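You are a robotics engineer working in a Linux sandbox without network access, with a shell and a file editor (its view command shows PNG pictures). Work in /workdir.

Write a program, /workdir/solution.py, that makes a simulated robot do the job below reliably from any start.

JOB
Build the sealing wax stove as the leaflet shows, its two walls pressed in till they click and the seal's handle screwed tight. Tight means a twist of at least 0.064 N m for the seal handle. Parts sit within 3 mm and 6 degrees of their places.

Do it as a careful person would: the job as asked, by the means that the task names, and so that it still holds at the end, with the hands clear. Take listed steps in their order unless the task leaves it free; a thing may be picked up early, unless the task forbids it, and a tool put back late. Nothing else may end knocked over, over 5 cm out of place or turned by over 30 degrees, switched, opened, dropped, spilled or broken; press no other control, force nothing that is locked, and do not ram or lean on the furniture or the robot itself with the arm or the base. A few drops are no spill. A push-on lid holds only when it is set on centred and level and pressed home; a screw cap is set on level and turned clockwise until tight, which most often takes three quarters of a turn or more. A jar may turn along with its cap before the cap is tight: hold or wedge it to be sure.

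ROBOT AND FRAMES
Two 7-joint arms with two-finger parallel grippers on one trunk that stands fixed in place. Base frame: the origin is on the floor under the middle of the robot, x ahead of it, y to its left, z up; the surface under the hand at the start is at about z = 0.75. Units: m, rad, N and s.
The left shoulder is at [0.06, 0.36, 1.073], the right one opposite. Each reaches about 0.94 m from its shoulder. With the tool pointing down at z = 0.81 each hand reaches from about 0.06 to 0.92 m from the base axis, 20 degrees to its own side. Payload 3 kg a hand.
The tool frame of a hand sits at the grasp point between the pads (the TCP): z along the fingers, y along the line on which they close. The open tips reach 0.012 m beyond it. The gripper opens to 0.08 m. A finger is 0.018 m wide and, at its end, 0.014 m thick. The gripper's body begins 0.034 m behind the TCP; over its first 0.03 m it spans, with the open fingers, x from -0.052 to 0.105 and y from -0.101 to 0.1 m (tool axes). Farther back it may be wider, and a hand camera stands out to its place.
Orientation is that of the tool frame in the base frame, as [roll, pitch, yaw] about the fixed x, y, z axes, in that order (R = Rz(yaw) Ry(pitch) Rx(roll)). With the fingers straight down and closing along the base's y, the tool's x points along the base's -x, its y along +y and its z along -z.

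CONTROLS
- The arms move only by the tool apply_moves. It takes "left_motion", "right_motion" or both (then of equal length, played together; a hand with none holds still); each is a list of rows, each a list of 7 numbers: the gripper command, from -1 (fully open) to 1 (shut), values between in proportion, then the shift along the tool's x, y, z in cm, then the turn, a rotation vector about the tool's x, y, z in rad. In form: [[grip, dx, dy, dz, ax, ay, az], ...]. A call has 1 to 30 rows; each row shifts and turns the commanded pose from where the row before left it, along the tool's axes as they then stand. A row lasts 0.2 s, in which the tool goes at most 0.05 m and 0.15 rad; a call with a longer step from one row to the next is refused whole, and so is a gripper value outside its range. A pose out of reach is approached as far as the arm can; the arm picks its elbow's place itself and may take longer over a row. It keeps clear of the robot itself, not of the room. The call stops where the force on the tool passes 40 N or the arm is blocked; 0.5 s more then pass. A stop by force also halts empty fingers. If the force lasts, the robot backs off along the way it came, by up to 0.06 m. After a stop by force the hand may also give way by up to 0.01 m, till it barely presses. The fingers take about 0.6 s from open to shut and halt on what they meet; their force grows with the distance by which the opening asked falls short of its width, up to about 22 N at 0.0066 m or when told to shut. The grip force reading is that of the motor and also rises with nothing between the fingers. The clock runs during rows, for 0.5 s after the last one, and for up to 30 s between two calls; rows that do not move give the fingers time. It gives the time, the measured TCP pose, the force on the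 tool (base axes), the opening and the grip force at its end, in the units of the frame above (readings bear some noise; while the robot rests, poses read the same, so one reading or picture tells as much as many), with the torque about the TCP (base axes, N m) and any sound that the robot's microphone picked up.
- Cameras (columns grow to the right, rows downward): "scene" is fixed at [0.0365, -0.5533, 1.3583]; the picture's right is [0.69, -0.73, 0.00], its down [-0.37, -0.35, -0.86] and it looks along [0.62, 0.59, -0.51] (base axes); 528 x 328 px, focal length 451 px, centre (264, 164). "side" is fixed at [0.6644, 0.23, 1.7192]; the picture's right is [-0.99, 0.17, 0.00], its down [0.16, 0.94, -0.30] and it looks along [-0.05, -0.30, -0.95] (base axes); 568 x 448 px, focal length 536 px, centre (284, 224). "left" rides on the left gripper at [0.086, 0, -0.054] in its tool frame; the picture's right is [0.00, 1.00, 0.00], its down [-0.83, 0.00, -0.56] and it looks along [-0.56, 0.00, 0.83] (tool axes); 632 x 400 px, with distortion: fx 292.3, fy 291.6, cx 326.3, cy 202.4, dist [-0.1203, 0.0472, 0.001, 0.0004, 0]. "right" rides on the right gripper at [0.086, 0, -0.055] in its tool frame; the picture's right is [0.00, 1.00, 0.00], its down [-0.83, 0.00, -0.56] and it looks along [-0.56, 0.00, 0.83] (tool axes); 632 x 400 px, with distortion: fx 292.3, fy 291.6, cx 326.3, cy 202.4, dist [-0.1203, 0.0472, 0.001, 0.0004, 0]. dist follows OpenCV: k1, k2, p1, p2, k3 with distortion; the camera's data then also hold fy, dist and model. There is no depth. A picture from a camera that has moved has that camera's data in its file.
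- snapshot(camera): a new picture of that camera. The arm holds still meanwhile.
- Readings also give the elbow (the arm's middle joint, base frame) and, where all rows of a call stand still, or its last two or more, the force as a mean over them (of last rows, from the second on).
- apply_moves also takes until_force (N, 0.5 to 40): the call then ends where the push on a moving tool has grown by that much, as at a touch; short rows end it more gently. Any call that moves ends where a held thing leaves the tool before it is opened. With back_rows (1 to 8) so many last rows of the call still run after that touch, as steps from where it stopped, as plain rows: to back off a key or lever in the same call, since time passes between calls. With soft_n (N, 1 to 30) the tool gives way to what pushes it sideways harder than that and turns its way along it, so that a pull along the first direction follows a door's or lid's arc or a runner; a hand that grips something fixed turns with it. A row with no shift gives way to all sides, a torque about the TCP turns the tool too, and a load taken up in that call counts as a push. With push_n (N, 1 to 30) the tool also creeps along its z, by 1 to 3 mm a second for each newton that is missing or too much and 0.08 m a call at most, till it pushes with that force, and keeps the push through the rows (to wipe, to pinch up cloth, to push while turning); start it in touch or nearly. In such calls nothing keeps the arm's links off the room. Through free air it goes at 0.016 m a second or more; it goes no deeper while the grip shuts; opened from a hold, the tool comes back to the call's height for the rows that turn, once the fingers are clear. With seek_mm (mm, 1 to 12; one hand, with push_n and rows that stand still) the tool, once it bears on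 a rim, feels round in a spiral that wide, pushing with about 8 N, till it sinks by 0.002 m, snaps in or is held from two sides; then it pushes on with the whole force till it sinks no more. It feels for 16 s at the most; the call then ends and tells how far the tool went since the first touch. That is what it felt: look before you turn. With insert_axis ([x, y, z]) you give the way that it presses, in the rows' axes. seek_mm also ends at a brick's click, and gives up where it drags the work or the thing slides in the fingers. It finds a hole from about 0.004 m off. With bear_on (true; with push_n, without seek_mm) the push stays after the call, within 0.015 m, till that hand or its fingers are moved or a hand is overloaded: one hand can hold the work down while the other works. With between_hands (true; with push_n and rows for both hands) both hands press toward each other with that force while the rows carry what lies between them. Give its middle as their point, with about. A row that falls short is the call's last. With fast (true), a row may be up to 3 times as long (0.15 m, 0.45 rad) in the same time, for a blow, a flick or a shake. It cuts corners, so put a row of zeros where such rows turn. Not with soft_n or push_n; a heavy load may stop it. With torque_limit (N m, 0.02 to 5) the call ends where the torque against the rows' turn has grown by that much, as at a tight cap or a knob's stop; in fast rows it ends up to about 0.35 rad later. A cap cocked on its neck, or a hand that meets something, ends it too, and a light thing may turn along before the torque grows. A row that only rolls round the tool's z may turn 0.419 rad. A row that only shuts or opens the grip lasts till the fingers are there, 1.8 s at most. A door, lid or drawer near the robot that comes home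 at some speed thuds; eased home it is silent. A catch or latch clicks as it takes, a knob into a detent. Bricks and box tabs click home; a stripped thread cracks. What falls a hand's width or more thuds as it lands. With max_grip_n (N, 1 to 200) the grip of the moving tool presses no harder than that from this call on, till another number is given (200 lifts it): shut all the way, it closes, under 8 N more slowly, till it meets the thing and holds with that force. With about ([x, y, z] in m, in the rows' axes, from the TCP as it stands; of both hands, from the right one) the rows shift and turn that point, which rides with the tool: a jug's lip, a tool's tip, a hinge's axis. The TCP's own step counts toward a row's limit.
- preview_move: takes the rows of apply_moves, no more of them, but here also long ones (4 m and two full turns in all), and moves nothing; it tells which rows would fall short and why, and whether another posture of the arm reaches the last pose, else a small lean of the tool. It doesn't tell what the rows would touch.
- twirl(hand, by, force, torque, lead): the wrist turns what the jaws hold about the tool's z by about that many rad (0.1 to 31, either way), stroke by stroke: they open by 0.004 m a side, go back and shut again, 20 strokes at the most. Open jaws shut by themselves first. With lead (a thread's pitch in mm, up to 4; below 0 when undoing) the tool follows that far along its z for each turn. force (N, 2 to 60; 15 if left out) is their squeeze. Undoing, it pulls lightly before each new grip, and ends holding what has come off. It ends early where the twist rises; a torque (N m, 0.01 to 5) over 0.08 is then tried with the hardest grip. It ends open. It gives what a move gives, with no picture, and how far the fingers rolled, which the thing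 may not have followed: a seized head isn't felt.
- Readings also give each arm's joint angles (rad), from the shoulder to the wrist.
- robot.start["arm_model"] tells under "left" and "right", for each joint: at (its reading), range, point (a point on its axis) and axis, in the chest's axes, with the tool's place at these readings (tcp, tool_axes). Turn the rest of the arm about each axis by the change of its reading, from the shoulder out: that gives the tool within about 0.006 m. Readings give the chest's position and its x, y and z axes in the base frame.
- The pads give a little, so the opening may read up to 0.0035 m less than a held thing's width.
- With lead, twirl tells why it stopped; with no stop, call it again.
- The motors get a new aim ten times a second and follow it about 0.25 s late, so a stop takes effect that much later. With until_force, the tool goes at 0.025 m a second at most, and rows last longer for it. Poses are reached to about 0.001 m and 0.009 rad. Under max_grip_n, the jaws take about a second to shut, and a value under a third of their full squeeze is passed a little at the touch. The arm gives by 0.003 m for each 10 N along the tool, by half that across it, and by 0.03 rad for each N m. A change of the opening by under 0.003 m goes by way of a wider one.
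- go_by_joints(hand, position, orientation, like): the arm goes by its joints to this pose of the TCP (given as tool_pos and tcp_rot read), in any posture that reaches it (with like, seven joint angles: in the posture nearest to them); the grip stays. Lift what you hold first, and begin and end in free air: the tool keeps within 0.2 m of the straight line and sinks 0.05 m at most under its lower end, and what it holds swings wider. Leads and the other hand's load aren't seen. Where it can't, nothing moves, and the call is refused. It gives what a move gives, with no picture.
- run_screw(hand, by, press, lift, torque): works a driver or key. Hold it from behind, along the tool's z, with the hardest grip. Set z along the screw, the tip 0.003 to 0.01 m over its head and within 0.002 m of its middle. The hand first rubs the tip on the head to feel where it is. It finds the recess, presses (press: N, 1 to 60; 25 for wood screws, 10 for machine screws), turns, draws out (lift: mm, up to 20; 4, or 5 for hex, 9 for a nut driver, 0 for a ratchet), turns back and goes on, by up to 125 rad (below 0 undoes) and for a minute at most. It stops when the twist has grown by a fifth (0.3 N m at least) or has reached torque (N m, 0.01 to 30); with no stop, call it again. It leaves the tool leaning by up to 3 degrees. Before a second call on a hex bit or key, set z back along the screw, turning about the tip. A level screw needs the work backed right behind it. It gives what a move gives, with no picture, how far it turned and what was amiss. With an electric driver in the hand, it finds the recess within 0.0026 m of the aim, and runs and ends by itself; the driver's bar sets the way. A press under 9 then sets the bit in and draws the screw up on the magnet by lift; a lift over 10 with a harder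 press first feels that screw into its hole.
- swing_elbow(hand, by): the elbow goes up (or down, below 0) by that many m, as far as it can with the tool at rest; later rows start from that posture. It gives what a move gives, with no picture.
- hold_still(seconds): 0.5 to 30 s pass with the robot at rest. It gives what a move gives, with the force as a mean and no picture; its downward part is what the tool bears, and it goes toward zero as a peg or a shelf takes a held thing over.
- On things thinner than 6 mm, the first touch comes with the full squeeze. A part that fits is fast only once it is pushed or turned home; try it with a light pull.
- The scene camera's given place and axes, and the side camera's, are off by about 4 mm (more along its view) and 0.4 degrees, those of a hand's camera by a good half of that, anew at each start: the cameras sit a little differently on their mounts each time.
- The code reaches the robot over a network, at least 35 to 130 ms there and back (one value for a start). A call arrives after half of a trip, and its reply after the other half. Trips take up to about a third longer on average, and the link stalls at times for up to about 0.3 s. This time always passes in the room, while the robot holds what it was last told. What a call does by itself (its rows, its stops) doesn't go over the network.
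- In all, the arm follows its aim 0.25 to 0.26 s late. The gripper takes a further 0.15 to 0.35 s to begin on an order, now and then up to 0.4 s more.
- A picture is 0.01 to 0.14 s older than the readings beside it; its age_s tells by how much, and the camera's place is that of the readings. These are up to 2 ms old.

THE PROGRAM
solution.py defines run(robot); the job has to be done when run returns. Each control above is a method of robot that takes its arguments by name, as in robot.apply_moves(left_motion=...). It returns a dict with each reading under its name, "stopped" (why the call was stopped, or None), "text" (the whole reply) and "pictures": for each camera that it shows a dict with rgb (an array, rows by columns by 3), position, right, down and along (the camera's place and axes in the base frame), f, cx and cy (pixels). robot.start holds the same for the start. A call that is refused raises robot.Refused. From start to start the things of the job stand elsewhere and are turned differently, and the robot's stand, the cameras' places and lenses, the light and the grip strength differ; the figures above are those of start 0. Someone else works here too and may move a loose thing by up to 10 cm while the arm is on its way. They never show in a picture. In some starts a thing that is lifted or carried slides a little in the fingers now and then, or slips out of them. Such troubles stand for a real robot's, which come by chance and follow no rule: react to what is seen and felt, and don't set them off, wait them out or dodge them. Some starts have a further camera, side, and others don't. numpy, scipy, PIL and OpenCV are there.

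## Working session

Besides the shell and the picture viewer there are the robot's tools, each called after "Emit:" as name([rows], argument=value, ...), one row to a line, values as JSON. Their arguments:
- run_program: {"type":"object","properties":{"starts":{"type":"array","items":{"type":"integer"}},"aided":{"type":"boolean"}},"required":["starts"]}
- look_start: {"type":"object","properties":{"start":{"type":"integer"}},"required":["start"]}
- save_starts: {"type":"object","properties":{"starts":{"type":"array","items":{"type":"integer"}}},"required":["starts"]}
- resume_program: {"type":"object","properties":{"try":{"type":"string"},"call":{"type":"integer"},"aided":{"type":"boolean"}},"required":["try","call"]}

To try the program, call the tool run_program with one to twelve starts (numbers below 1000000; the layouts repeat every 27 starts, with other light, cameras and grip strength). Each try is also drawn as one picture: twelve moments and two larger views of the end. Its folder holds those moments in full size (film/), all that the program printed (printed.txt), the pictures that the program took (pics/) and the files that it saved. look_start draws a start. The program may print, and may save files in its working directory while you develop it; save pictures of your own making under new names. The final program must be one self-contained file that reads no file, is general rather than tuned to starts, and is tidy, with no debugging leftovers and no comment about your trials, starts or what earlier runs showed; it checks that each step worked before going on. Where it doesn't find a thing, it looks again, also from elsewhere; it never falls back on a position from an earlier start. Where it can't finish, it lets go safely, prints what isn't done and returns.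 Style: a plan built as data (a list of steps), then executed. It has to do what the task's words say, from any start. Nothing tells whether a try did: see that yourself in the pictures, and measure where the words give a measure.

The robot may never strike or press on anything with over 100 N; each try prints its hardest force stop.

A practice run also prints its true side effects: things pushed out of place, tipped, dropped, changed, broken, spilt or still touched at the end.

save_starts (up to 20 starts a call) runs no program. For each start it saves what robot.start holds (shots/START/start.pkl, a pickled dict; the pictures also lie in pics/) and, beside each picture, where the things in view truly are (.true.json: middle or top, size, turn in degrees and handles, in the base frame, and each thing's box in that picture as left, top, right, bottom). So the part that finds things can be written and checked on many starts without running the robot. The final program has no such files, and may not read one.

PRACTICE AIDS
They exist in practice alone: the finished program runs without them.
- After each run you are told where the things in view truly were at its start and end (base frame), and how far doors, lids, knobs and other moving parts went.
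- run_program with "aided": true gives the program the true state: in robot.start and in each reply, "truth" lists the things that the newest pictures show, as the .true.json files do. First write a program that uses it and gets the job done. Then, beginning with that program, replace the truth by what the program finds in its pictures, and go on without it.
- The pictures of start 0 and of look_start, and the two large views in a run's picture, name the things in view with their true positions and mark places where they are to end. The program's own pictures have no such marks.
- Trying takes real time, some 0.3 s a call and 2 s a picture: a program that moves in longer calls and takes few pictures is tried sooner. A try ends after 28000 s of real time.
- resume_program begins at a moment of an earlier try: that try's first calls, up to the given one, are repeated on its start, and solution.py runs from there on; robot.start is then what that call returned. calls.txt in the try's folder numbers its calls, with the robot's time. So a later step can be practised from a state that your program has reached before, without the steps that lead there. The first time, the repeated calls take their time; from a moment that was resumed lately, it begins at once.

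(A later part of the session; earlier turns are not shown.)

```bash
cd /workdir; cat src/f_lookout.py src/g_planner.py src/devtools.py
```

```text
from e_bench import *  # dev


# ---------------------------------------------------------------------------- finding things

SEARCH_ORDER = ("hob", "first wall", "second wall", "seal handle", "seal head", "pan", "pot", "tea light")
SURVEYS = (
    {"left": ((-0.2, -0.02), (-0.06, -0.02)), "right": ((0.36, -0.02), (0.2, -0.02), (0.05, -0.02))},
    {"left": ((-0.27, 0.05), (-0.1, -0.09)), "right": ((0.44, 0.05), (0.28, -0.09), (0.12, 0.05))},
    {"left": ((-0.27, -0.09), (-0.1, 0.05)), "right": ((0.44, -0.09), (0.28, 0.05), (0.12, -0.09))},
)
NEAR_AREA, WIDE_AREA = ((-0.29, 0.45), (-0.17, 0.135)), ((-0.38, 0.55), (-0.2, 0.24))
RACKS = {HOB: [(-205, -55, 8)], WALL: [(-174, 56, 0), (-234, 56, 0)]}
CLOSE_STANDS = ((0.14, 0.07, 0), (0.14, -0.07, 0))
OTHER_STANDS = ((0.17, 0, 50 * DEG), (0.17, 0, -50 * DEG))
FLAT = np.array([1, 1, 0, 0, 0, 0])
YAW = np.array([0, 0, 0, 0, 0, 1])


class Lookout:
    """Finds the things of the job and keeps the bench's knowledge of them up to date."""

    def __init__(self, bench):
        self.bench, self.bodies = bench, bench.bodies
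        self.seated = []
        self.merits = {}  # dev
        self.surveys = itertools.cycle(SURVEYS)

    def survey(self):
        """Pictures of the whole work place, each time from other places."""
        targets, views = next(self.surveys), []
        for arm in self.bench.arms:
            for x, y in targets[arm.side]:
                views += self.bench.look(arm, carry(self.bodies["board"].pose, np.array([x, y, 0])), [(0.25, 0, 0)])
        return views

    def find_board(self, views):
        middle = Body(BOARD, pose((0.6, 0, BOARD_TOP), -Z * math.pi / 2))
        finder = Finder(BOARD, views, self.bench.scene(), 800)
        board = finder.sweep(middle, 0.1 * FLAT + 0.5 * YAW, 0.03 * FLAT + 0.1 * YAW, edges=0)[0]
        board = refine(board, views, self.bench.scene(), 0.02 * FLAT + 0.03 * YAW, (10, 6, 4, 3))
        evidence, size = finder.colour_fit(views, board.middle[None], board.pose[None, :3, :3])
        if evidence[0] < 0.3 * size[0]:
            return False
        self.set_board(board.pose if board.pose[0, 1] > 0 else board.pose @ spins(2)[1])
        return True

    def set_board(self, place):
        self.bodies.update(board=Body(BOARD, place), rests=Body(RESTS, place), rails=Body(RAILS, place))
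        self.bench.heading = math.atan2(place[1, 1], place[0, 1])

    def find_leaflet(self, views):
        """The leaflet leans back behind the board."""
        board = self.bodies["board"].pose
        behind = Body(LEAFLET_FOOT, board @ pose((0, 0.14, TABLE_TOP - BOARD_TOP), -X * 25 * DEG))
        scene, spread = self.bench.scene("leaflet"), (0.02, 0.006, 0, 0, 0, 0.02)
        face = Finder(LEAFLET_FOOT, views, scene, 600).sweep(behind, (0.08, 0.012, 0, 0, 0, 0.04), spread, board[:3, :3])[0]
        self.bodies["leaflet"] = Body(LEAFLET, refine(face, views, scene, spread, (4, 3, 2), board[:3, :3]).pose)

    def move_slab(self, slab):
        """Takes note of the slab's place; the parts in it go along."""
        for name in self.seated:
            self.bodies[name] = Body(KINDS[name].shape, slab.pose @ inverse(self.bodies["slab"].pose) @ self.bodies[name].pose)
        self.bodies["slab"] = slab

    def find_slab(self, views):
        scene = self.bench.scene("slab", *self.seated)
        middle = Body(SLAB, shifted(self.bodies["board"].pose, Z * (SLAB_TOP - BOARD_TOP)))
        finder = Finder(SLAB, views, scene, 600)
        slab = finder.sweep(middle, (0.1, 0.05, 0, 0, 0, 3), 0.02 * FLAT + 0.2 * YAW, middle.pose[:3, :3], edges=0)[0]
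        views = finder.nearest_views(slab.middle)
        if not views:
            return False
        slabs = [refine(Body(SLAB, slab.pose @ way), views, scene, 0.01 * FLAT + 0.05 * YAW, (8, 5, 3, 2, 1.5))
                 for way in spins(2)]
        shares = [support(slab, views, scene) for slab in slabs]
        log("slab support", np.round(shares, 2))  # dev
        if max(shares) > 0.3:
            self.move_slab(slabs[np.argmax(shares)])
        return max(shares) > 0.3

    def calibrate(self, arm):
        """Finds how the hand's camera sits on its mount, by seeing the slab from several sides."""
        slab, turn = self.bodies["slab"].pose, arm.outward * 55 * DEG
        views = self.bench.look(arm, slab[:3, 3], [(0.17, 0, -turn), (0.13, 0, 0), (0.19, 0, turn)])

        def model(numbers, view):
            return inverse(view.given @ pose(numbers[3:6], numbers[6:])) @ slab @ pose((*numbers[:2], 0), Z * numbers[2])

        if len(views) > 1:
            numbers = align(SLAB, views, self.bench.scene("slab"), model,
                            [0.01, 0.01, 0.05, 0.003, 0.003, 0.004, 0.006, 0.006, 0.006], (10, 8, 6, 4, 3, 2, 1.5, 1.5))
            arm.mount = pose(numbers[3:6], numbers[6:])
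            self.move_slab(Body(SLAB, slab @ pose((*numbers[:2], 0), Z * numbers[2])))
            log("mount", arm.side, (numbers * 1000).round(1), [round(support(self.bodies["slab"], [v], self.bench.scene("slab")), 2) for v in views])  # dev
        return views, all(support(self.bodies["slab"], [view], self.bench.scene("slab")) > 0.3 for view in views)

    def guesses(self, name):
        """Where the part was last seen, and the racks on the board that are made for it."""
        shape, board = KINDS[name].shape, self.bodies["board"].pose
        racks = [Body(shape, board @ pose(np.array(place) * MM)) for place in RACKS.get(shape, ())]
        free = [rack for rack in racks if all(length(rack.middle - body.middle) > 0.02
                                              for body in self.bench.scene(name) if body.shape is shape)]
        return [self.bodies[name], *free] if name in self.bodies else free

    def candidates(self, name, views, area, tilts, enough):
        """What in these pictures may be the part, each with its merit, best first."""
        finder, found = Finder(KINDS[name].shape, views, self.bench.scene(name)), []
        places = grid(shifted(self.bodies["board"].pose, Z * 12 * MM), *area)
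        for body, merit in itertools.chain(map(finder.confirm, self.guesses(name)), finder.search(places, tilts)):
            log("  candidate", name, round(merit, 2), body and describe(body))  # dev
            if merit > LIKELY / 2:
                found.append((body, merit))
            if merit > enough:
                break
        return sorted(found, key=lambda each: -each[1])

    def best_candidate(self, name, views):
        return next(iter(self.candidates(name, views, WIDE_AREA, KINDS[name].tilts, SURE)), (None, 0.0))

    def locate(self, name, arm=None):
        """Sees the part from close by, after a search if it is not where it was. Gives the pictures."""
        leads, searches = self.guesses(name)[:1], 0
        for _ in range(10):
            if not leads:
                if searches == len(SURVEYS):
                    break
                searches += 1
                leads = [body for body, _ in self.candidates(name, self.survey(), WIDE_AREA, KINDS[name].tilts, SURE)]
                continue
            lead = self.bodies[name] = leads.pop(0)
            looker = arm or self.bench.nearest_arm(lead.middle)
            views = self.bench.look(looker, lead.middle, CLOSE_STANDS)
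            body, merit = self.best_candidate(name, views)
            if merit < SURE:
                views += self.bench.look(looker, (body if merit > LIKELY else lead).middle, OTHER_STANDS)
                body, merit = self.best_candidate(name, views)
            del self.bodies[name]
            if merit > LIKELY and length(body.middle - lead.middle) < 0.035:
                self.bodies[name] = body
                check(name, body)  # dev
                return views
            if merit > LIKELY:
                leads.insert(0, body)
        raise Trouble(f"the {name} is not to be seen")

    def review(self, views, around):
        """Takes note of loose parts that these pictures show in new places near a point."""
        x, y, _ = carry(inverse(self.bodies["board"].pose), around)
        for name in SEARCH_ORDER:
            if name not in self.seated and name != self.bench.held_name:
                area = (x - 0.14, x + 0.14), (y - 0.14, y + 0.14)
                for body, merit in self.candidates(name, views, area, KINDS[name].tilts[:1], SURE)[:1]:
                    if merit > SURE:
                        self.bodies[name] = body

    def track_slab(self, view):
        """Fits the slab anew to one picture; tells whether it is still about where it was."""
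        scene = self.bench.scene("slab") + self.bench.load(view.tool)
        slab = refine(self.bodies["slab"], [view], scene, 2 * MM * FLAT + 0.02 * YAW, (5, 3, 2, 1.5))
        share = support(slab, [view], scene)
        log("  slab", round(share, 2), describe(slab))  # dev
        if share > 0.3:
            self.move_slab(slab)
        return share > 0.3

    def track_load(self, view):
        """Fits the held part anew to a picture of its hand's camera; tells whether it shows there."""
        expected, axes = self.bench.load(view.tool)[0], view.tool[:3, :3]
        spread = np.array([1.5 * MM, MM, 1.5 * MM, 0.03, 0.06, 0.06])
        slid = Finder(expected.shape, [view], self.bench.scene("slab")).sweep(
            expected, (4 * MM, 0, 5 * MM, 0, 0.2, 0.05), spread * (2, 0.5, 2, 0.5, 2, 1), axes, colours=0.3)
        bodies = [refine(body, [view], [], spread, (4, 3, 2, 1.5), axes) for body in (expected, *slid[:2])]
        shares = [support(body, [view], []) - 0.06 * (body is not bodies[0]) for body in bodies]
        best = bodies[np.argmax(shares)]
        log("  load", np.round(shares, 2), "moved", (axes.T @ (best.middle - expected.middle) * 1000).round(1), (axes.T @ turn_of(best.pose @ inverse(expected.pose)) / DEG).round(1))  # dev
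        check(self.bench.held_name, best)  # dev
        if max(shares) > 0.25:
            self.bench.held = Body(best.shape, inverse(view.tool) @ best.pose)
        return max(shares) > 0.25

    def take_stock(self):
        """Finds board, slab, leaflet and parts, and calibrates the hands' cameras."""
        arms = {arm.side: arm for arm in self.bench.arms}
        views = [View(picture, arms.get(camera)) for camera, picture in self.bench.robot.start["pictures"].items()]
        if not self.find_board(views):
            for arm in self.bench.arms:
                self.bench.travel(arm, pose((0.45, arm.outward * 0.22, TABLE_TOP + 0.35)) @ DOWN)
                views.append(self.bench.snap(arm))
            if not self.find_board(views):
                raise Trouble("the project board is not to be seen")
        for _ in SURVEYS:
            views = self.survey()
            self.find_leaflet(views)
            if self.find_slab(views):
                more, calibrated = zip(*map(self.calibrate, self.bench.arms[::-1]))
                if all(calibrated):
                    break
        else:
            raise Trouble("the slab is not to be seen")
        views += sum(more, [])
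        self.find_board(views)
        self.find_leaflet(views)
        doubtful = []
        for name in SEARCH_ORDER:
            for body, merit in self.candidates(name, views, NEAR_AREA, KINDS[name].tilts[:1], SURE - 0.06)[:1]:
                self.bodies[name] = body
                self.merits[name] = merit  # dev
                check(name, body)  # dev
                if merit > SURE - 0.06:
                    break
            else:
                doubtful.append(name)
        for name in doubtful:
            self.locate(name)
from f_lookout import *  # dev


# ---------------------------------------------------------------------------- choosing grasps

RELEASE = 7 * MM
LOW_GROUND = (TABLE, BOARD, RESTS)


@dataclass
class Hold:
    """A way to move a part: the tool's pose in the part's frame, and the part's pose at the end."""
    cost: float
    grasp: np.ndarray
    width: float
    target: np.ndarray
    arm: Arm = None
    opening: float = 0.0


def squared(shortfall):
    return np.maximum(shortfall, 0) ** 2


def lean_of(tools):
    return np.arccos(np.clip(-tools[..., 2, 2], -1, 1))


@functools.cache
def grasps_of(kind):
    """All grasps of a kind: tool poses in the part's frame, widths, costs and families.
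    Those of one family differ only in where the pads touch the part."""
    band = np.linspace(*kind.band, 24)[:, None] * Z * MM
    wanted = min(np.ptp(kind.band), 9) * MM
    grasps, costs, pitches = [], [], []
    for pitch, x, z in itertools.product(range(-180, 180, 10), (-4, 0, 4), np.arange(-21, 8, 1.0)):
        grasp = pose(band.mean(0), Y * pitch * DEG) @ DOWN @ pose((x * MM, 0, z * MM))
        on_pad = carry(inverse(grasp), band) / MM
        on_pad = on_pad[(abs(on_pad[:, 0]) < 8) & (on_pad[:, 2] > -8) & (on_pad[:, 2] < 11.5)]
        bite = len(on_pad) / len(band) * np.ptp(kind.band) * MM / wanted
        if bite > 0.45:
            grasps.append(grasp)
            costs.append(3 * squared(1 - bite) + (on_pad[:, 0].mean() / 10) ** 2 + ((on_pad[:, 2].mean() - 3) / 14) ** 2)
            pitches.append(pitch)
    bearings, widths, handicaps = np.transpose(kind.grips)
    turned = np.array([pose(turn=Z * bearing * DEG) for bearing in bearings])[:, None] @ np.array(grasps)
    return (turned.reshape(-1, 4, 4), np.repeat(widths * MM, len(grasps)), np.add.outer(handicaps, costs).ravel(),
            np.add.outer(bearings * 1000, pitches).ravel())


def hand_corners(opening):
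    """The corners of the hand, and how far each should keep from the ground."""
    bodies = hand(np.eye(4), opening)
    corners = [np.vstack([carry(body.pose, solid.corners[:, ::len(solid.outline) // 4].reshape(-1, 3))
                          for solid in body.shape.solids]) for body in bodies]
    return np.vstack(corners), np.repeat([6 * MM, 1.8 * MM, 1.8 * MM], list(map(len, corners)))


class Planner:
    """Chooses arm and grasp so that the hand is free and in reach both where it picks a part up
    and where it puts it down."""

    def __init__(self, bench):
        self.bench = bench

    def clear_of(self, tools, widths, height_at):
        """Which of the tool poses keep the hand above a surface."""
        clear = lean_of(tools) < 56 * DEG
        for width in np.unique(widths):
            chosen = clear & (widths == width)
            corners, margins = hand_corners(width + 10 * MM)
            if chosen.any():
                points = spread_out(tools[chosen, :3, :3], corners, tools[chosen, :3, 3])
                clear[chosen] = (points[..., 2] - height_at(points) > margins).all(1)
        return clear

    def usable_grasps(self, name):
        """The part's grasps that stay above the ground where it lies."""
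        grasps, widths, costs, families = grasps_of(KINDS[name])
        tools = self.bench.bodies[name].pose @ grasps
        clear = self.clear_of(tools, widths, lambda points: ground(points, self.bench.scene()))
        costs = costs + self.awkwardness(tools) + (tools[:, 2, 1] / 0.25) ** 2
        return grasps[clear], widths[clear], costs[clear], families[clear]

    def awkwardness(self, tools):
        """Upright hands are best, with the camera on the robot's side."""
        ahead = tools[..., :2, 1] @ (-math.sin(self.bench.heading), math.cos(self.bench.heading))
        return (lean_of(tools) / (35 * DEG)) ** 2 + (np.arccos(np.clip(ahead, -1, 1)) / (130 * DEG)) ** 3

    def to_seat(self, step, seat, arms):
        """The best way to move the part straight to its seat, or None."""
        grasps, widths, costs, families = self.usable_grasps(step.part)
        sunk = -0.02 if step.part == "hob" else step.depth * MM
        clear = self.clear_of(grasps, widths, lambda points: sunk)
        targets = seat @ np.array(spins(KINDS[step.part].symmetry))
        holds = [Hold(costs[k] + extra, grasps[k], widths[k], target) for k in best_of(families, costs, clear)
                 for target, extra in zip(targets, self.awkwardness(targets @ grasps[k]))]
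        return self.choose(step.part, holds, arms, ("slab", step.host))

    def spare_spots(self, name):
        """A few places on the board with much room round them."""
        board = self.bench.bodies["board"].pose
        places = grid(board, (-0.24, 0.25), (-0.075, 0.08), 0.01).reshape(-1, 3)
        things = points_of([body for body in self.bench.scene(name, "table", "board")])[::4]
        gaps = np.array([np.hypot(*(things - place)[:, :2].T).min() for place in places])
        worth = np.minimum(gaps, 0.08) - 0.12 * np.linalg.norm(places - carry(board, np.array([0.05, -0.05, 0])), axis=1)
        spots = []
        for k in np.argsort(-worth):
            if gaps[k] > 0.03 and len(spots) < 3 and all(length(places[k] - spot) > 0.07 for spot in spots):
                spots.append(places[k])
        return spots

    def to_spare_spot(self, name, arms):
        """The best way to put the part down on the board so that it ends more upright, or None."""
        kind, tilt = KINDS[name], self.bench.bodies[name].tilt / DEG
        grasps, widths, costs, families = self.usable_grasps(name)
        places = [pose(spot, Z * (self.bench.heading + turn * DEG))
                  for spot in self.spare_spots(name) for turn in range(-150, 181, 30)]
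        holds = []
        for pitch in range(-50, 51, 10):
            tool = pose(turn=Y * pitch * DEG) @ DOWN
            parts = tool @ inverse(grasps)
            heights = -spread_out(parts[:, :3, :3], kind.shape.points[::3], parts[:, :3, 3])[..., 2].min(1)
            tools = np.array([shifted(tool, Z * height) for height in heights])
            tilts = np.degrees(np.arccos(np.clip(parts[:, 2, 2], -1, 1)))
            for rest in [0] + [rest for rest in kind.tilts if 0 < rest < min(tilt - 20, 100)]:
                fits = (abs(tilts - rest) < kind.slack + 4) & self.clear_of(tools, widths, lambda points: 0)
                total = costs + ((tilts - rest) / 15) ** 2 + 10 * (rest > 0)
                holds += [Hold(total[k] + self.awkwardness(place @ tools[k]) + 0.01 * index, grasps[k], widths[k],
                               place @ tools[k] @ inverse(grasps[k]))
                          for k in best_of(families, total, fits)[:30] for index, place in enumerate(places)]
        return self.choose(name, holds, arms, ())

    def crowding(self, tool, opening, *ignored):
        """What it costs to have the hand here, among the things."""
        bodies = hand(tool, opening)
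        gap = room(bodies, [body for body in self.bench.scene(*ignored) if body.shape not in LOW_GROUND])
        return squared((11 * MM - gap) / (5 * MM)) if gap > 2 * MM else math.inf

    def strain(self, arm, tool):
        """What it costs the arm to come down to this pose."""
        postures = [arm.posture(tool)]
        if postures[0] is None or arm.posture(self.bench.raised(arm, shifted(tool, Z * 0.05))) is None:
            return math.inf
        joints = postures[0]
        return squared((1.25 - joints[3]) / 0.35) + squared((0.55 - abs(joints[5])) / 0.2) \
            + squared((abs(joints[6]) - 2.2) / 0.4) + squared((0.02 - arm.outward * tool[1, 3]) / 0.25)

    def picking(self, name, hold):
        """What it costs to take the part so, and the opening to do it with."""
        part = self.bench.bodies[name]
        tool = part.pose @ hold.grasp
        if room(hand(tool, hold.width), [part]) < -1.5 * MM:
            return math.inf, 0.0
        ways = [(self.crowding(tool, hold.width + extra, name) + handicap, hold.width + extra)
                for extra, handicap in ((16 * MM, 0), (9 * MM, 0.7))
                if all(room(hand(shifted(tool, Z * rise * MM), hold.width + extra), [part]) > 2.5 * MM for rise in (0, 15))]
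        return min(ways, default=(math.inf, 0.0))

    def choose(self, name, holds, arms, hosts):
        """The hold that costs least when crowding and strain are counted in, or None."""
        known, best = {}, Hold(math.inf, None, 0, None)

        def once(label, tool, work):
            key = label, (tool.round(4) + 0.0).tobytes()
            if key not in known:
                known[key] = work()
            return known[key]

        for hold in sorted(holds, key=lambda hold: hold.cost):
            if hold.cost > best.cost - 0.05:
                break
            first, last = self.bench.bodies[name].pose @ hold.grasp, hold.target @ hold.grasp
            cost = hold.cost + once("put", last, lambda: self.crowding(last, hold.width + RELEASE, name, *hosts))
            if cost < best.cost:
                extra, opening = once("pick", first, lambda: self.picking(name, hold))
                for arm in arms:
                    total = cost + extra
                    for tool in (first, last):
                        if total < best.cost:
                            total += once(arm.side, tool, lambda: self.strain(arm, tool))
                    if total < best.cost:
                        best = Hold(total, hold.grasp, hold.width, hold.target, arm, opening)
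        return best if best.arm else None


def best_of(families, costs, allowed):
    """The index of the cheapest allowed member of each family, cheapest first."""
    order = np.flatnonzero(allowed)[np.argsort(costs[allowed])]
    return order[np.sort(np.unique(families[order], return_index=True)[1])]
"""practice-only helpers: logging, truth comparison, state saving"""
import math, time, pickle, os, numpy as np
DEG=math.pi/180
class G: robot=None; file=None; calls=0; clock=0; truth={}; snaps=0; quiet=False; views=[]
def log(*words):
    line=' '.join(map(str,words))
    if G.file: G.file.write('%6.1f c%d s%d %s\n'%(G.clock,G.calls,G.snaps,line)); G.file.flush()
    elif not G.quiet: print(line)
def describe(b):
    P=getattr(b,'pose',b)
    return '(%.1f %.1f %.1f) T%.1f y%.1f'%(*(P[:3,3]*1000),math.acos(np.clip(P[2,2],-1,1))/DEG,math.atan2(P[1,0],P[0,0])/DEG)
NAMES={'tea light':'tea light','hob':'hob plate','pan':'melting pan','pot':'wax bead pot','seal head':'six-sided seal head','seal handle':'seal handle','first wall':'side wall','second wall':'side wall','slab':'stone slab'}
def check(name,body):
    ts=G.truth.get(NAMES[name])
    if ts:
        t=min(ts,key=lambda t:np.linalg.norm(body.middle-t['centre']))
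        log('    TRUTH',name,'err',((body.middle-t['centre'])*1000).round(1),'tilt %.0f/%s yaw %.0f/%s'%(body.tilt/DEG,t['tilt'],math.atan2(body.pose[1,0],body.pose[0,0])/DEG,t['yaw']))
class Spy:
    def __init__(s,robot):
        s._r=robot; s.start=robot.start; s.Refused=robot.Refused; G.file=open('log.txt','w'); G.clock=robot.start.get('clock',0); s.last={}
    def __getattr__(s,n):
        f=getattr(s._r,n)
        def call(**k):
            r=f(**k); G.calls+=1; G.clock=r.get('clock',G.clock)
            if r.get('truth'):
                new={}
                for t in r['truth']: new.setdefault(t['name'],[]).append(t)
                G.truth=new
            if n=='snapshot':
                G.snaps+=1; side=k['camera']
                pickle.dump(dict(picture=r['pictures'][side],truth=r.get('truth'),last=s.last,side=side),open('snap%03d.pkl'%G.snaps,'wb'))
            elif n!='preview_move':
                s.last={a:b for a,b in r.items() if a not in('pictures','truth')}
                heard=[l for l in r['text'].splitlines() if l.startswith('heard')]
                opts={a:b for a,b in k.items() if not a.endswith('_motion')}
                if heard or r['stopped'] or opts:
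                    side=k.get('hand') or ('left' if 'left_motion' in k else 'right')
                    log('   >',n[:5],side[0],{a:(np.round(b,2).tolist() if isinstance(b,list) else b) for a,b in opts.items() if a!='hand'},heard or '',r['stopped'] or '','z%.1f'%(r[side+'_tool_pos'][2]*1000),'F',r[side+'_force'],'M',r[side+'_torque'],'w%.1f'%(r[side+'_gripper_width']*1000))
                    if n in('twirl',) or 'seek_mm' in k: log('      ',' | '.join(l for l in r['text'].splitlines() if not l.startswith(('left_','right_','chest','clock')))[:600])
            elif 'short' in r['text']: log('   preview:',r['text'][:200].replace('\n',' '))
            return r
        return call
def keep(builder,tag):
    b=builder.bench
    state=dict(bodies={n:x.pose for n,x in b.bodies.items()},mounts=[a.mount for a in b.arms],seated=list(builder.lookout.seated),heading=b.heading,calls=G.calls,openings=[a.opening for a in b.arms],
               model=[(a.zero,a.points,a.axes,a.low,a.high,a.first_tool) for a in b.arms],held=b.held and b.held.pose,held_name=b.held_name)
    pickle.dump(state,open('state%03d.pkl'%G.calls,'wb')); log('STATE',tag,'call',G.calls,'cpu %.0f'%time.process_time())
```

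```bash
cd /workdir; cat src/c_vision.py src/c_search.py
```

```text
from b_task import *  # dev


# ---------------------------------------------------------------------------- pictures

# Each colour is a stretch in (warmth, redness) with a width, and a range of brightness. All
# are logarithms, counted from the board's blue in the same picture.
COLOURS = {
    "blue": ((-0.15, -0.02), (0.2, 0.03), 0.06, (-2.0, 0.5)),
    "wood": ((0.98, -0.03), (1.35, -0.05), 0.045, (-1.5, 0.6)),
    "white": ((0.56, -0.02), (0.7, -0.03), 0.06, (0.35, 2.0)),
    "grey": ((0.45, 0.0), (0.72, 0.0), 0.06, (-0.4, 2.0)),
    "tin": ((0.45, 0.0), (0.72, 0.0), 0.06, (0.0, 2.0)),
    "slate": ((0.25, 0.05), (0.55, 0.07), 0.06, (-2.0, -0.2)),
    "walnut": ((0.75, 0.11), (1.12, 0.125), 0.045, (-2.0, -0.1)),
    "maroon": ((0.75, 0.33), (1.6, 0.42), 0.09, (-2.0, 0.3)),
    "crimson": ((0.5, 0.3), (1.6, 1.1), 0.2, (-2.0, 0.3)),
    "label": ((0.7, 0.08), (1.0, 0.4), 0.1, (-0.8, 2.0)),
    "copper": ((0.75, 0.1), (2.9, 0.0), 0.13, (-2.5, 2.0)),
    "brass": ((0.8, -0.14), (2.3, -1.0), 0.14, (-2.5, 2.0)),
}


def sample(image, pixels):
    """The image's values at these pixel positions."""
    flat = np.ascontiguousarray(pixels, np.float32).reshape(-1, 2)
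    grid = np.resize(flat, (len(flat) // 1024 + 1, 1024, 2))
    values = cv2.remap(image, grid, None, cv2.INTER_LINEAR, borderMode=cv2.BORDER_REPLICATE)
    return values.reshape(-1, *image.shape[2:])[:len(flat)].reshape(pixels.shape[:-1] + image.shape[2:])


class View:
    """A picture with its camera; a hand's picture also knows the fingers that it shows."""

    def __init__(self, picture, arm=None):
        self.arm, self.rgb = arm, picture["rgb"]
        self.given = pose(picture["position"])
        self.given[:3, :3] = Rotation.from_matrix(
            np.transpose([picture["right"], picture["down"], picture["along"]])).as_matrix()
        self.focal = float(picture["f"]), float(picture.get("fy", picture["f"]))
        self.centre = float(picture["cx"]), float(picture["cy"])
        self.lens = [float(term) for term in picture.get("dist", [0] * 5)]
        self.tool = arm.tool if arm else None
        self.fingers = fingers(arm.tool, arm.width) if arm else []
        image = cv2.GaussianBlur(self.rgb.astype(np.float32), (0, 0), 0.6)
        image *= 100 / np.median(image.mean(2))
        dx, dy = (cv2.Scharr(image, -1, *order) / 32 for order in ((1, 0), (0, 1)))
        self.slopes = np.dstack([(dx * dx).sum(2), (dx * dy).sum(2), (dy * dy).sum(2)])
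        self.likenesses = {}

    def tones(self):
        """Warmth, redness and brightness of each pixel, counted from the board's blue."""
        red, green, blue = cv2.split(np.log(cv2.GaussianBlur(self.rgb.astype(np.float32), (0, 0), 0.7) + 6))
        tones = np.stack([red - blue, red + blue - 2 * green, green])
        lit = tones[:, green > 3.5]
        board = lit[:, lit[0] < min(-0.25, np.percentile(lit[0], 1.5) + 0.2)]
        return tones - np.float32(np.median(board, 1) if board.size > 3000 else (-0.53, -0.03, 4.7))[:, None, None]

    def likeness(self, colour):
        """How likely each pixel is on a thing of this colour."""
        if colour not in self.likenesses:
            (x0, y0), (x1, y1), width, (dark, bright) = COLOURS[colour]
            x, y, dx, dy = self.tones[0] - x0, self.tones[1] - y0, x1 - x0, y1 - y0
            at = np.clip((x * dx + y * dy) / (dx * dx + dy * dy), 0, 1)
            off = ((x - at * dx) ** 2 + (y - at * dy) ** 2) / width ** 2
            off += ((self.tones[2] - np.clip(self.tones[2], dark, bright)) / 0.15) ** 2
            self.likenesses[colour] = np.exp(-off / 2) / (width * (math.hypot(dx, dy) + 2.5 * width))
        return self.likenesses[colour]

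    def cover(self, bodies, grow, flatten=1):
        """The pixels that the bodies cover, with a border of so many pixels added or taken off."""
        mask = np.zeros(self.rgb.shape[:2], np.uint8)
        for body in bodies:
            points = carry(inverse(self.camera) @ body.pose, body.shape.points * (1, 1, flatten))
            points = points[points[:, 2] > 0.68 * np.hypot(points[:, 0], points[:, 1])]
            if len(points):
                cv2.fillConvexPoly(mask, cv2.convexHull(self.image_of(points).astype(np.int32)), 1)
        change = cv2.dilate if grow > 0 else cv2.erode
        return change(mask, np.ones((2 * abs(grow) + 1,) * 2, np.uint8)) > 0

    def backdrop(self, scene):
        """How likely each pixel is on the known bodies, and which pixels can tell anything."""
        boards = [body for body in scene if body.shape is BOARD]
        known = 0.3 + self.likeness("wood") * ~self.cover(boards, -4, 0) + self.likeness("blue") * len(boards)
        for body in scene:
            if body.shape not in (TABLE, BOARD, LEAFLET):
                coats = [self.likeness(coat) for coat in body.shape.coats if coat]
                known += 4 * sum(coats) * self.cover([body], 3)
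        return known, ~self.cover(self.fingers + [body for body in scene if body.shape is LEAFLET], 4)

    @property
    def camera(self):
        return self.given @ self.arm.mount if self.arm else self.given

    def image_of(self, points):
        """Pixel positions of points given in the camera's frame."""
        depth = np.maximum(points[..., 2], 1e-3)
        x, y = points[..., 0] / depth, points[..., 1] / depth
        k1, k2, p1, p2, k3 = self.lens
        r = np.minimum(x * x + y * y, 4)
        gain = 1 + r * (k1 + r * (k2 + r * k3))
        bent = [x * gain + 2 * p1 * x * y + p2 * (r + 2 * x * x),
                y * gain + 2 * p2 * x * y + p1 * (r + 2 * y * y)]
        return np.stack([f * at + c for f, at, c in zip(self.focal, bent, self.centre)], -1).clip(-1000, 2000)

    def project(self, points):
        return self.image_of(carry(inverse(self.camera), points))

    def holds(self, pixels):
        rows, columns = self.rgb.shape[:2]
        x, y = pixels[..., 0], pixels[..., 1]
        return (x > 6) & (x < columns - 7) & (y > 3) & (y < rows - 4)

    def hidden(self, points, bodies):
        """Which points lie behind one of the bodies or behind a finger."""
        eye = self.camera[:3, 3]
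        rays, result = unit(eye - points), np.zeros(len(points), bool)
        for body in bodies + self.fingers:
            along = ((body.middle - points) * rays).sum(1)
            passing = np.linalg.norm(points + along[:, None] * rays - body.middle, axis=1)
            radius = body.shape.radius
            near = (passing < radius) & (along > -radius) & ~result
            if near.any():
                steps = np.maximum(along[near] - radius, 0)[:, None] \
                    + np.arange(1.5 * MM, min(2 * radius, 0.12), 2 * MM)
                track = points[near, None] + steps[..., None] * rays[near, None]
                result[near] = (body.shape.distance(carry(inverse(body.pose), track)) < -0.25 * MM).any(1)
        return result

    def shows(self, point, scene):
        return bool(self.holds(self.project(point)) and not self.hidden(point[None], scene)[0])

    def outline(self, body, scene):
        """The body's edge samples that this picture should show."""
        edges = body.shape.edges
        sight = unit(carry(inverse(body.pose), self.camera[:3, 3]) - edges[:, 0])
        one, other = (edges[:, 2] * sight).sum(1), (edges[:, 3] * sight).sum(1)
        edges = edges[np.where(body.shape.sharp, np.maximum(one, other) > 0, one * other < 0)]
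        points = carry(body.pose, edges[:, 0])
        shown = self.holds(self.project(points))
        return edges[shown][~self.hidden(points[shown], [body] + scene)]

    def trace(self, points, directions):
        """Pixel positions and picture normals of edges given in the camera's frame."""
        pixels = self.image_of(points)
        x, y = (self.image_of(points + 0.5 * MM * directions) - pixels).T
        return pixels, np.c_[y, -x] / (np.hypot(x, y)[:, None] + 1e-9)

    def soft_slopes(self):
        return cv2.GaussianBlur(self.slopes, (0, 0), 1.2)

    def contrast(self, pixels, normals, soft=False):
        """How steeply the picture changes along the normals, and not across them."""
        xx, xy, yy = np.moveaxis(sample(self.soft_slopes if soft else self.slopes, pixels), -1, 0)
        x, y = normals[..., 0], normals[..., 1]
        along = np.maximum(x * x * xx + 2 * x * y * xy + y * y * yy, 0)
        return np.maximum(np.sqrt(along) - 1.5 * np.sqrt(np.maximum(xx + yy - along, 0)), 0)

    def nearest_edges(self, pixels, normals, reach):
        """How far along each normal the picture has an edge, and how clear that edge is."""
        steps = np.arange(-reach - 2, reach + 2.1, 0.5)
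        profile = self.contrast(pixels[:, None] + steps[:, None] * normals[:, None], normals[:, None])
        clear = profile / (profile + 15)
        peaks = (profile >= np.roll(profile, 1, 1)) & (profile >= np.roll(profile, -1, 1))
        peaks[:, [0, -1]] = False
        merit = peaks * clear * np.exp(-0.5 * (steps / reach) ** 2)
        best = merit.argmax(1)
        top = profile[np.arange(len(best)), best]
        crest = np.maximum(profile - 0.6 * top[:, None], 0) * (abs(steps - steps[best, None]) < 1.6)
        found = merit.max(1) > 0
        return crest @ steps / (crest.sum(1) + 1e-9), found * top ** 2 / (top ** 2 + 25)


def align(shape, views, scene, model, spread, reaches):
    """Finds the numbers for which model(numbers, view), the shape's pose in the camera's frame,
    lays its edges on those of the pictures. Their spread says how far they may be from zero."""
    spread = np.array(spread, float)
    numbers, free = np.zeros(len(spread)), np.flatnonzero(spread)
    for reach in reaches:
        slopes, misses, weights = [], [], []
        for view in views:
            placed = model(numbers, view)
            edges = view.outline(Body(shape, view.camera @ placed), scene)
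            pixels, normals = view.trace(carry(placed, edges[:, 0]), edges[:, 1] @ placed[:3, :3].T)
            miss, weight = view.nearest_edges(pixels, normals, reach)
            moved = [view.image_of(carry(model(numbers + 1e-5 * step, view), edges[:, 0]))
                     for step in np.eye(len(spread))[free]]
            slopes.append(((np.array(moved) - pixels) * normals).sum(2).T / 1e-5)
            misses.append(miss)
            weights.append(weight)
        slopes, misses, weights = np.vstack(slopes), np.hstack(misses), np.hstack(weights)
        step, prior = np.zeros(len(free)), 1 / spread[free] ** 2
        for scale in (reach, reach / 2, reach / 3, reach / 3):
            trust = weights / (1 + ((misses - slopes @ step) / scale) ** 2) / reach ** 2
            step = np.linalg.solve(slopes.T @ (slopes * trust[:, None]) + np.diag(prior),
                                   slopes.T @ (trust * misses) - prior * numbers[free])
        numbers[free] += step
    return numbers


def refine(body, views, scene, spread, reaches=(5, 3, 2, 1.5, 1.5), axes=np.eye(3)):
    """The body, moved so that it fits the pictures; spread is for shifts and turns about the axes."""
    centred, back = body.centred, pose(-body.shape.middle)

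    def moved(numbers):
        return nudged(centred, axes @ numbers[:3], axes @ numbers[3:]) @ back

    def model(numbers, view):
        return inverse(view.camera) @ moved(numbers)

    return Body(body.shape, moved(align(body.shape, views, scene, model, spread, reaches)))


def support(body, views, scene):
    """The share of the body's edges that the pictures show where they should be."""
    shares = []
    for view in views:
        edges, placed = view.outline(body, scene), inverse(view.camera) @ body.pose
        pixels, normals = view.trace(carry(placed, edges[:, 0]), edges[:, 1] @ placed[:3, :3].T)
        miss, weight = view.nearest_edges(pixels, normals, 1.5)
        shares.append(weight / (1 + (miss / 0.9) ** 4))
    shares = np.hstack(shares)
    return shares.sum() / (len(shares) + 5)
from c_vision import *  # dev


# ---------------------------------------------------------------------------- searching

CHANCE = np.random.default_rng(0)
MARKS = ("white", "slate", "walnut", "maroon", "crimson", "copper", "brass")
SURE, LIKELY = 0.5, 0.33
FREE_SPREAD = np.array([4 * MM, 4 * MM, 2 * MM, 0.15, 0.15, 0.25])
LEVEL_SPREAD = FREE_SPREAD * (1, 1, 1, 0, 0, 1)


def grid(frame, x_range, y_range, step=4 * MM):
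    """Points that fill a rectangle in the plane of a frame."""
    x, y = np.meshgrid(np.arange(*x_range, step), np.arange(*y_range, step))
    return carry(frame, np.dstack([x, y, 0 * x]))


def spread_out(turns, vectors, middles=None):
    """Each vector under each rotation, shifted by that rotation's middle if there is one."""
    result = (np.float32(turns).reshape(-1, 3) @ np.float32(vectors).T).reshape(len(turns), 3, -1)
    return (result if middles is None else result + np.float32(middles)[..., None]).transpose(0, 2, 1)


def ground(points, scene):
    """The height of table, board, rests or slab under each point."""
    heights = np.full(points.shape[:-1], TABLE_TOP, np.float32)
    for body in scene:
        if body.shape in (BOARD, RESTS, SLAB):
            half = body.shape.solids[0].corners[-1, 0] - body.shape.middle
            back, top = np.float32(inverse(body.centred)), body.middle[2] + half[2]
            x, y = (abs(dot(points, row) + row[3]) for row in back[:2])
            heights[(x < half[0]) & (y < half[1]) & (heights < top)] = top
    return heights


class Finder:
    """Looks for one shape in some pictures, by its colours, its edges and the ways it can rest.

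    Many trial poses are rated at once, each given by the shape's middle and a rotation matrix.
    """

    def __init__(self, shape, views, scene, samples=200):
        self.shape, self.views, self.scene = shape, views, scene
        self.backdrop = functools.cache(lambda view: view.backdrop(scene))
        self.evidence = functools.cache(self.evidence)
        hull = shape if shape is HOB else shape.filled
        chosen = CHANCE.permutation(np.flatnonzero([shape.coats[k] is not None for k in shape.coat_at(hull.skin)]))[:samples]
        self.skin, self.normals = hull.skin[chosen] - shape.middle, hull.normals[chosen]
        self.coat_of = shape.coat_at(hull.skin[chosen])
        self.rim = CHANCE.permutation(hull.points)[:350] - shape.middle
        chosen = CHANCE.permutation(len(shape.edges))[:400]
        self.edges, self.sharp = shape.edges[chosen], shape.sharp[chosen]

    def evidence(self, view):
        """For each coat a map, from -1 where the known bodies explain a pixel better than that
        coat does, to 1 where it is the other way round."""
        known, telling = self.backdrop(view)
        own = [view.likeness(coat) + 0.3 if coat else known for coat in self.shape.coats]
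        least = [0 if coat == "tin" else -1 for coat in self.shape.coats]
        return np.dstack([(coat - known) / (coat + known) * telling for coat in own]).clip(least).astype(np.float32)

    def spots(self, places, count=3):
        """The places of a grid at which a patch of the shape's own colour lies, best first."""
        colour = next(filter(None, self.shape.coats))
        heat, seen = np.zeros((2, *places.shape[:2]))
        for view in self.views:
            known, telling = self.backdrop(view)
            others = sum(view.likeness(other) for other in MARKS if other != colour)
            share = np.float32(view.likeness(colour) / (view.likeness(colour) + others + known) * telling)
            size = round(0.022 * view.focal[0] / (view.camera[2, 3] - BOARD_TOP))
            patch = cv2.blur(cv2.blur(share, (size, size)), (size // 2,) * 2) - cv2.blur(share, (4 * size,) * 2)
            pixels = view.project(places)
            shown = view.holds(pixels) * sample(np.float32(telling), pixels)
            heat += sample(patch, pixels) * shown
            seen += shown
        heat /= seen + 0.5
        peaks = (heat == cv2.dilate(heat, np.ones((9, 9)))) & (heat > max(0.02, 0.3 * heat.max()))
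        self.heat = np.sort(heat[peaks])[::-1]  # dev
        return places[peaks][np.argsort(-heat[peaks])[:count]]

    def colour_fit(self, views, middles, turns):
        """For each pose the evidence within the shape's outline, and the size of that outline."""
        evidence, size = np.zeros((2, len(middles)))
        for view in views:
            back = inverse(view.camera)
            turned = back[:3, :3] @ turns
            points = spread_out(turned, self.skin, carry(back, middles))
            pixels = view.image_of(points)
            facing = np.maximum(-dot(spread_out(turned, self.normals), unit(points)), 0) * view.holds(pixels)
            maps = np.atleast_3d(sample(self.evidence(view), pixels))
            evidence += (maps[:, np.arange(len(self.skin)), self.coat_of] * facing).mean(1)
            size += facing.mean(1)
        return evidence, size

    def edge_fit(self, views, middles, turns):
        """For each pose how clear the pictures' edges are along those that face the cameras."""
        clear, count = np.zeros((2, len(middles)))
        for view in views:
            back = inverse(view.camera)
            turned = back[:3, :3] @ turns
            points = spread_out(turned, self.edges[:, 0] - self.shape.middle, carry(back, middles))
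            sight = -unit(points)
            one, other = (dot(spread_out(turned, self.edges[:, k]), sight) for k in (2, 3))
            shown = np.where(self.sharp, np.maximum(one, other) > 0, abs(one + other) < 0.35)
            pixels, normals = view.trace(points[shown], spread_out(turned, self.edges[:, 1])[shown])
            contrast = view.contrast(pixels, normals, soft=True) * view.holds(pixels)
            clear += np.bincount(shown.nonzero()[0], contrast / (contrast + 5), len(middles))
            count += shown.sum(1)
        return clear / (count + 5)

    def gaps(self, middles, turns):
        """For each pose the heights of the shape's points over the ground."""
        points = spread_out(turns, self.rim, middles)
        return points[..., 2] - ground(points, self.scene)

    def unrest(self, middles, turns):
        """For each pose, from 0 to 1, how far it is from resting on the ground."""
        gaps = self.gaps(middles, turns)
        lowest = np.argsort(gaps, axis=1)[:, :70]
        gaps, spokes = np.take_along_axis(gaps, lowest, 1), self.rim[lowest] @ turns.transpose(0, 2, 1)
        props = ROUND[::6] @ spokes[..., :2].transpose(0, 2, 1) > -1.5 * MM
        rocking = np.where(props, gaps[:, None], gaps[:, None, -1:]).min(2).max(1)
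        return 1 - np.exp(-np.maximum(np.maximum(-gaps[:, 2], 0) + np.maximum(rocking, 0) - MM, 0) / (4 * MM))

    def climb(self, rate, middles, turns, spread, axes=np.eye(3), keep=14, brood=24):
        """Improves the best of the poses by small random shifts and turns about the axes.
        Gives the few best bodies that differ from each other."""
        best = np.argsort(-rate(middles, turns))[:keep]
        middles, turns = middles[best], turns[best]
        for scale in np.geomspace(0.8, 0.12, 10):
            change = CHANCE.normal(size=(len(middles), brood, 6)) * spread * scale
            change[:, 0] = 0
            shift, turn = (change.reshape(-1, 2, 3) @ axes.T).transpose(1, 0, 2)
            middles = np.repeat(middles, brood, 0) + shift
            turns = Rotation.from_rotvec(turn).as_matrix() @ np.repeat(turns, brood, 0)
            scores = rate(middles, turns).reshape(-1, brood)
            best = (scores.argmax(1) + brood * np.arange(len(scores)))[np.argsort(-scores.max(1))]
            middles, turns = middles[best], turns[best]
        bodies = []
        for middle, turn in zip(middles, turns):
            body = Body(self.shape, pose(middle - turn @ self.shape.middle))
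            body.pose[:3, :3] = turn
            if len(bodies) < 3 and all(body.gap_to(other) > 2.5 * MM for other in bodies):
                bodies.append(body)
        return bodies

    def sweep(self, body, scatter, spread, axes=np.eye(3), colours=1.0, edges=2.0):
        """The few best bodies among those scattered round this one, whether they rest or not."""
        shift, turn = ((CHANCE.normal(size=(600, 6)) * scatter).reshape(-1, 2, 3) @ axes.T).transpose(1, 0, 2)
        middles, turns = body.middle + shift, Rotation.from_rotvec(turn).as_matrix() @ body.pose[:3, :3]
        size = self.colour_fit(self.views, middles[:50], turns[:50])[1].mean() + 0.02

        def rate(middles, turns):
            score = colours * self.colour_fit(self.views, middles, turns)[0] / size if colours else 0
            return score + (edges * self.edge_fit(self.views, middles, turns) if edges else 0)

        return self.climb(rate, middles, turns, spread, axes)

    def nearest_views(self, point):
        """The three nearest of the pictures that show the point."""
        views = [view for view in self.views if view.shows(point, self.scene)]
        return sorted(views, key=lambda view: length(view.camera[:3, 3] - point))[:3]

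    def merit(self, body):
        """How well colours and edges bear the body out, from 0 to 1."""
        views = self.nearest_views(body.middle)
        if not views:
            return 0.0
        evidence, size = self.colour_fit(views, body.middle[None], body.pose[None, :3, :3])
        return math.sqrt(max(0, evidence[0] / (size[0] + 0.02)) * support(body, views, self.scene))

    def polish(self, body):
        """The body fitted to the edges; one that stands almost upright is set level."""
        views = self.nearest_views(body.middle)
        if views:
            body = refine(body, views, self.scene, FREE_SPREAD, (3, 2, 1.5))
            if body.tilt < 6 * DEG:
                body = refine(body.levelled(), views, self.scene, LEVEL_SPREAD, (2, 1.5))
        return body

    def trials(self, place, tilt, count):
        """Poses near the place that touch the ground, at about this tilt."""
        lean = CHANCE.normal(size=(count, 3)) * (1, 1, 0) * CHANCE.choice([0, 0.35], (count, 1))
        angles = np.c_[CHANCE.uniform(0, 360, count), np.full(count, tilt), 30 * CHANCE.integers(0, 12, count)]
        turns = (Rotation.from_rotvec(lean) * Rotation.from_euler("ZXZ", angles, degrees=True)).as_matrix()
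        middles = place + CHANCE.normal(size=(count, 3)) * self.shape.radius * (0.3, 0.3, 0)
        middles[:, 2] -= self.gaps(middles, turns).min(1)
        return middles, turns

    def spin(self, pan, views):
        """The pan, spun about its axis till its grip lies where the pictures show it."""
        grip, poses = Finder(PAN_GRIP, views, self.scene), pan.pose @ np.array(spins(120))
        trials = poses[:, :3] @ [*PAN_GRIP.middle, 1], poses[:, :3, :3]
        evidence, size = grip.colour_fit(views, *trials)
        return Body(PAN, poses[np.argmax(evidence / (size + 0.02) + grip.edge_fit(views, *trials))])

    def confirm(self, body):
        """The body fitted to the pictures, and its merit, which is less if it can't rest so."""
        views = self.nearest_views(body.middle)
        body = self.polish(self.spin(body, views) if self.shape is PAN and views else body)
        unrest = self.unrest(body.middle[None], body.pose[None, :3, :3])[0]
        return body, self.merit(body) * (1 - 0.25 * unrest) - 0.01 * body.tilt

    def search(self, places, tilts):
        for place in self.spots(places):
            yield self.fit(place, tilts)

    def fit(self, place, tilts):
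        """The best fitting body near the place, resting at about one of the tilts, and its merit."""
        views, found = self.nearest_views(place), []
        for tilt in tilts if views else ():
            middles, turns = self.trials(place, tilt, 1500)
            evidence, sizes = self.colour_fit(views, middles, turns)
            size = sizes.mean() + 0.02
            best = np.argsort(0.3 * self.unrest(middles, turns) - evidence / size)[:300]

            def rate(middles, turns):
                return self.colour_fit(views, middles, turns)[0] / size \
                    + 2 * self.edge_fit(views, middles, turns) - 0.3 * self.unrest(middles, turns)

            for body in self.climb(rate, middles[best], turns[best], FREE_SPREAD):
                found.append(self.confirm(body))
            if max(merit for _, merit in found) > SURE + 0.06:
                break
        return max(found, key=lambda each: each[1], default=(None, 0.0))
```

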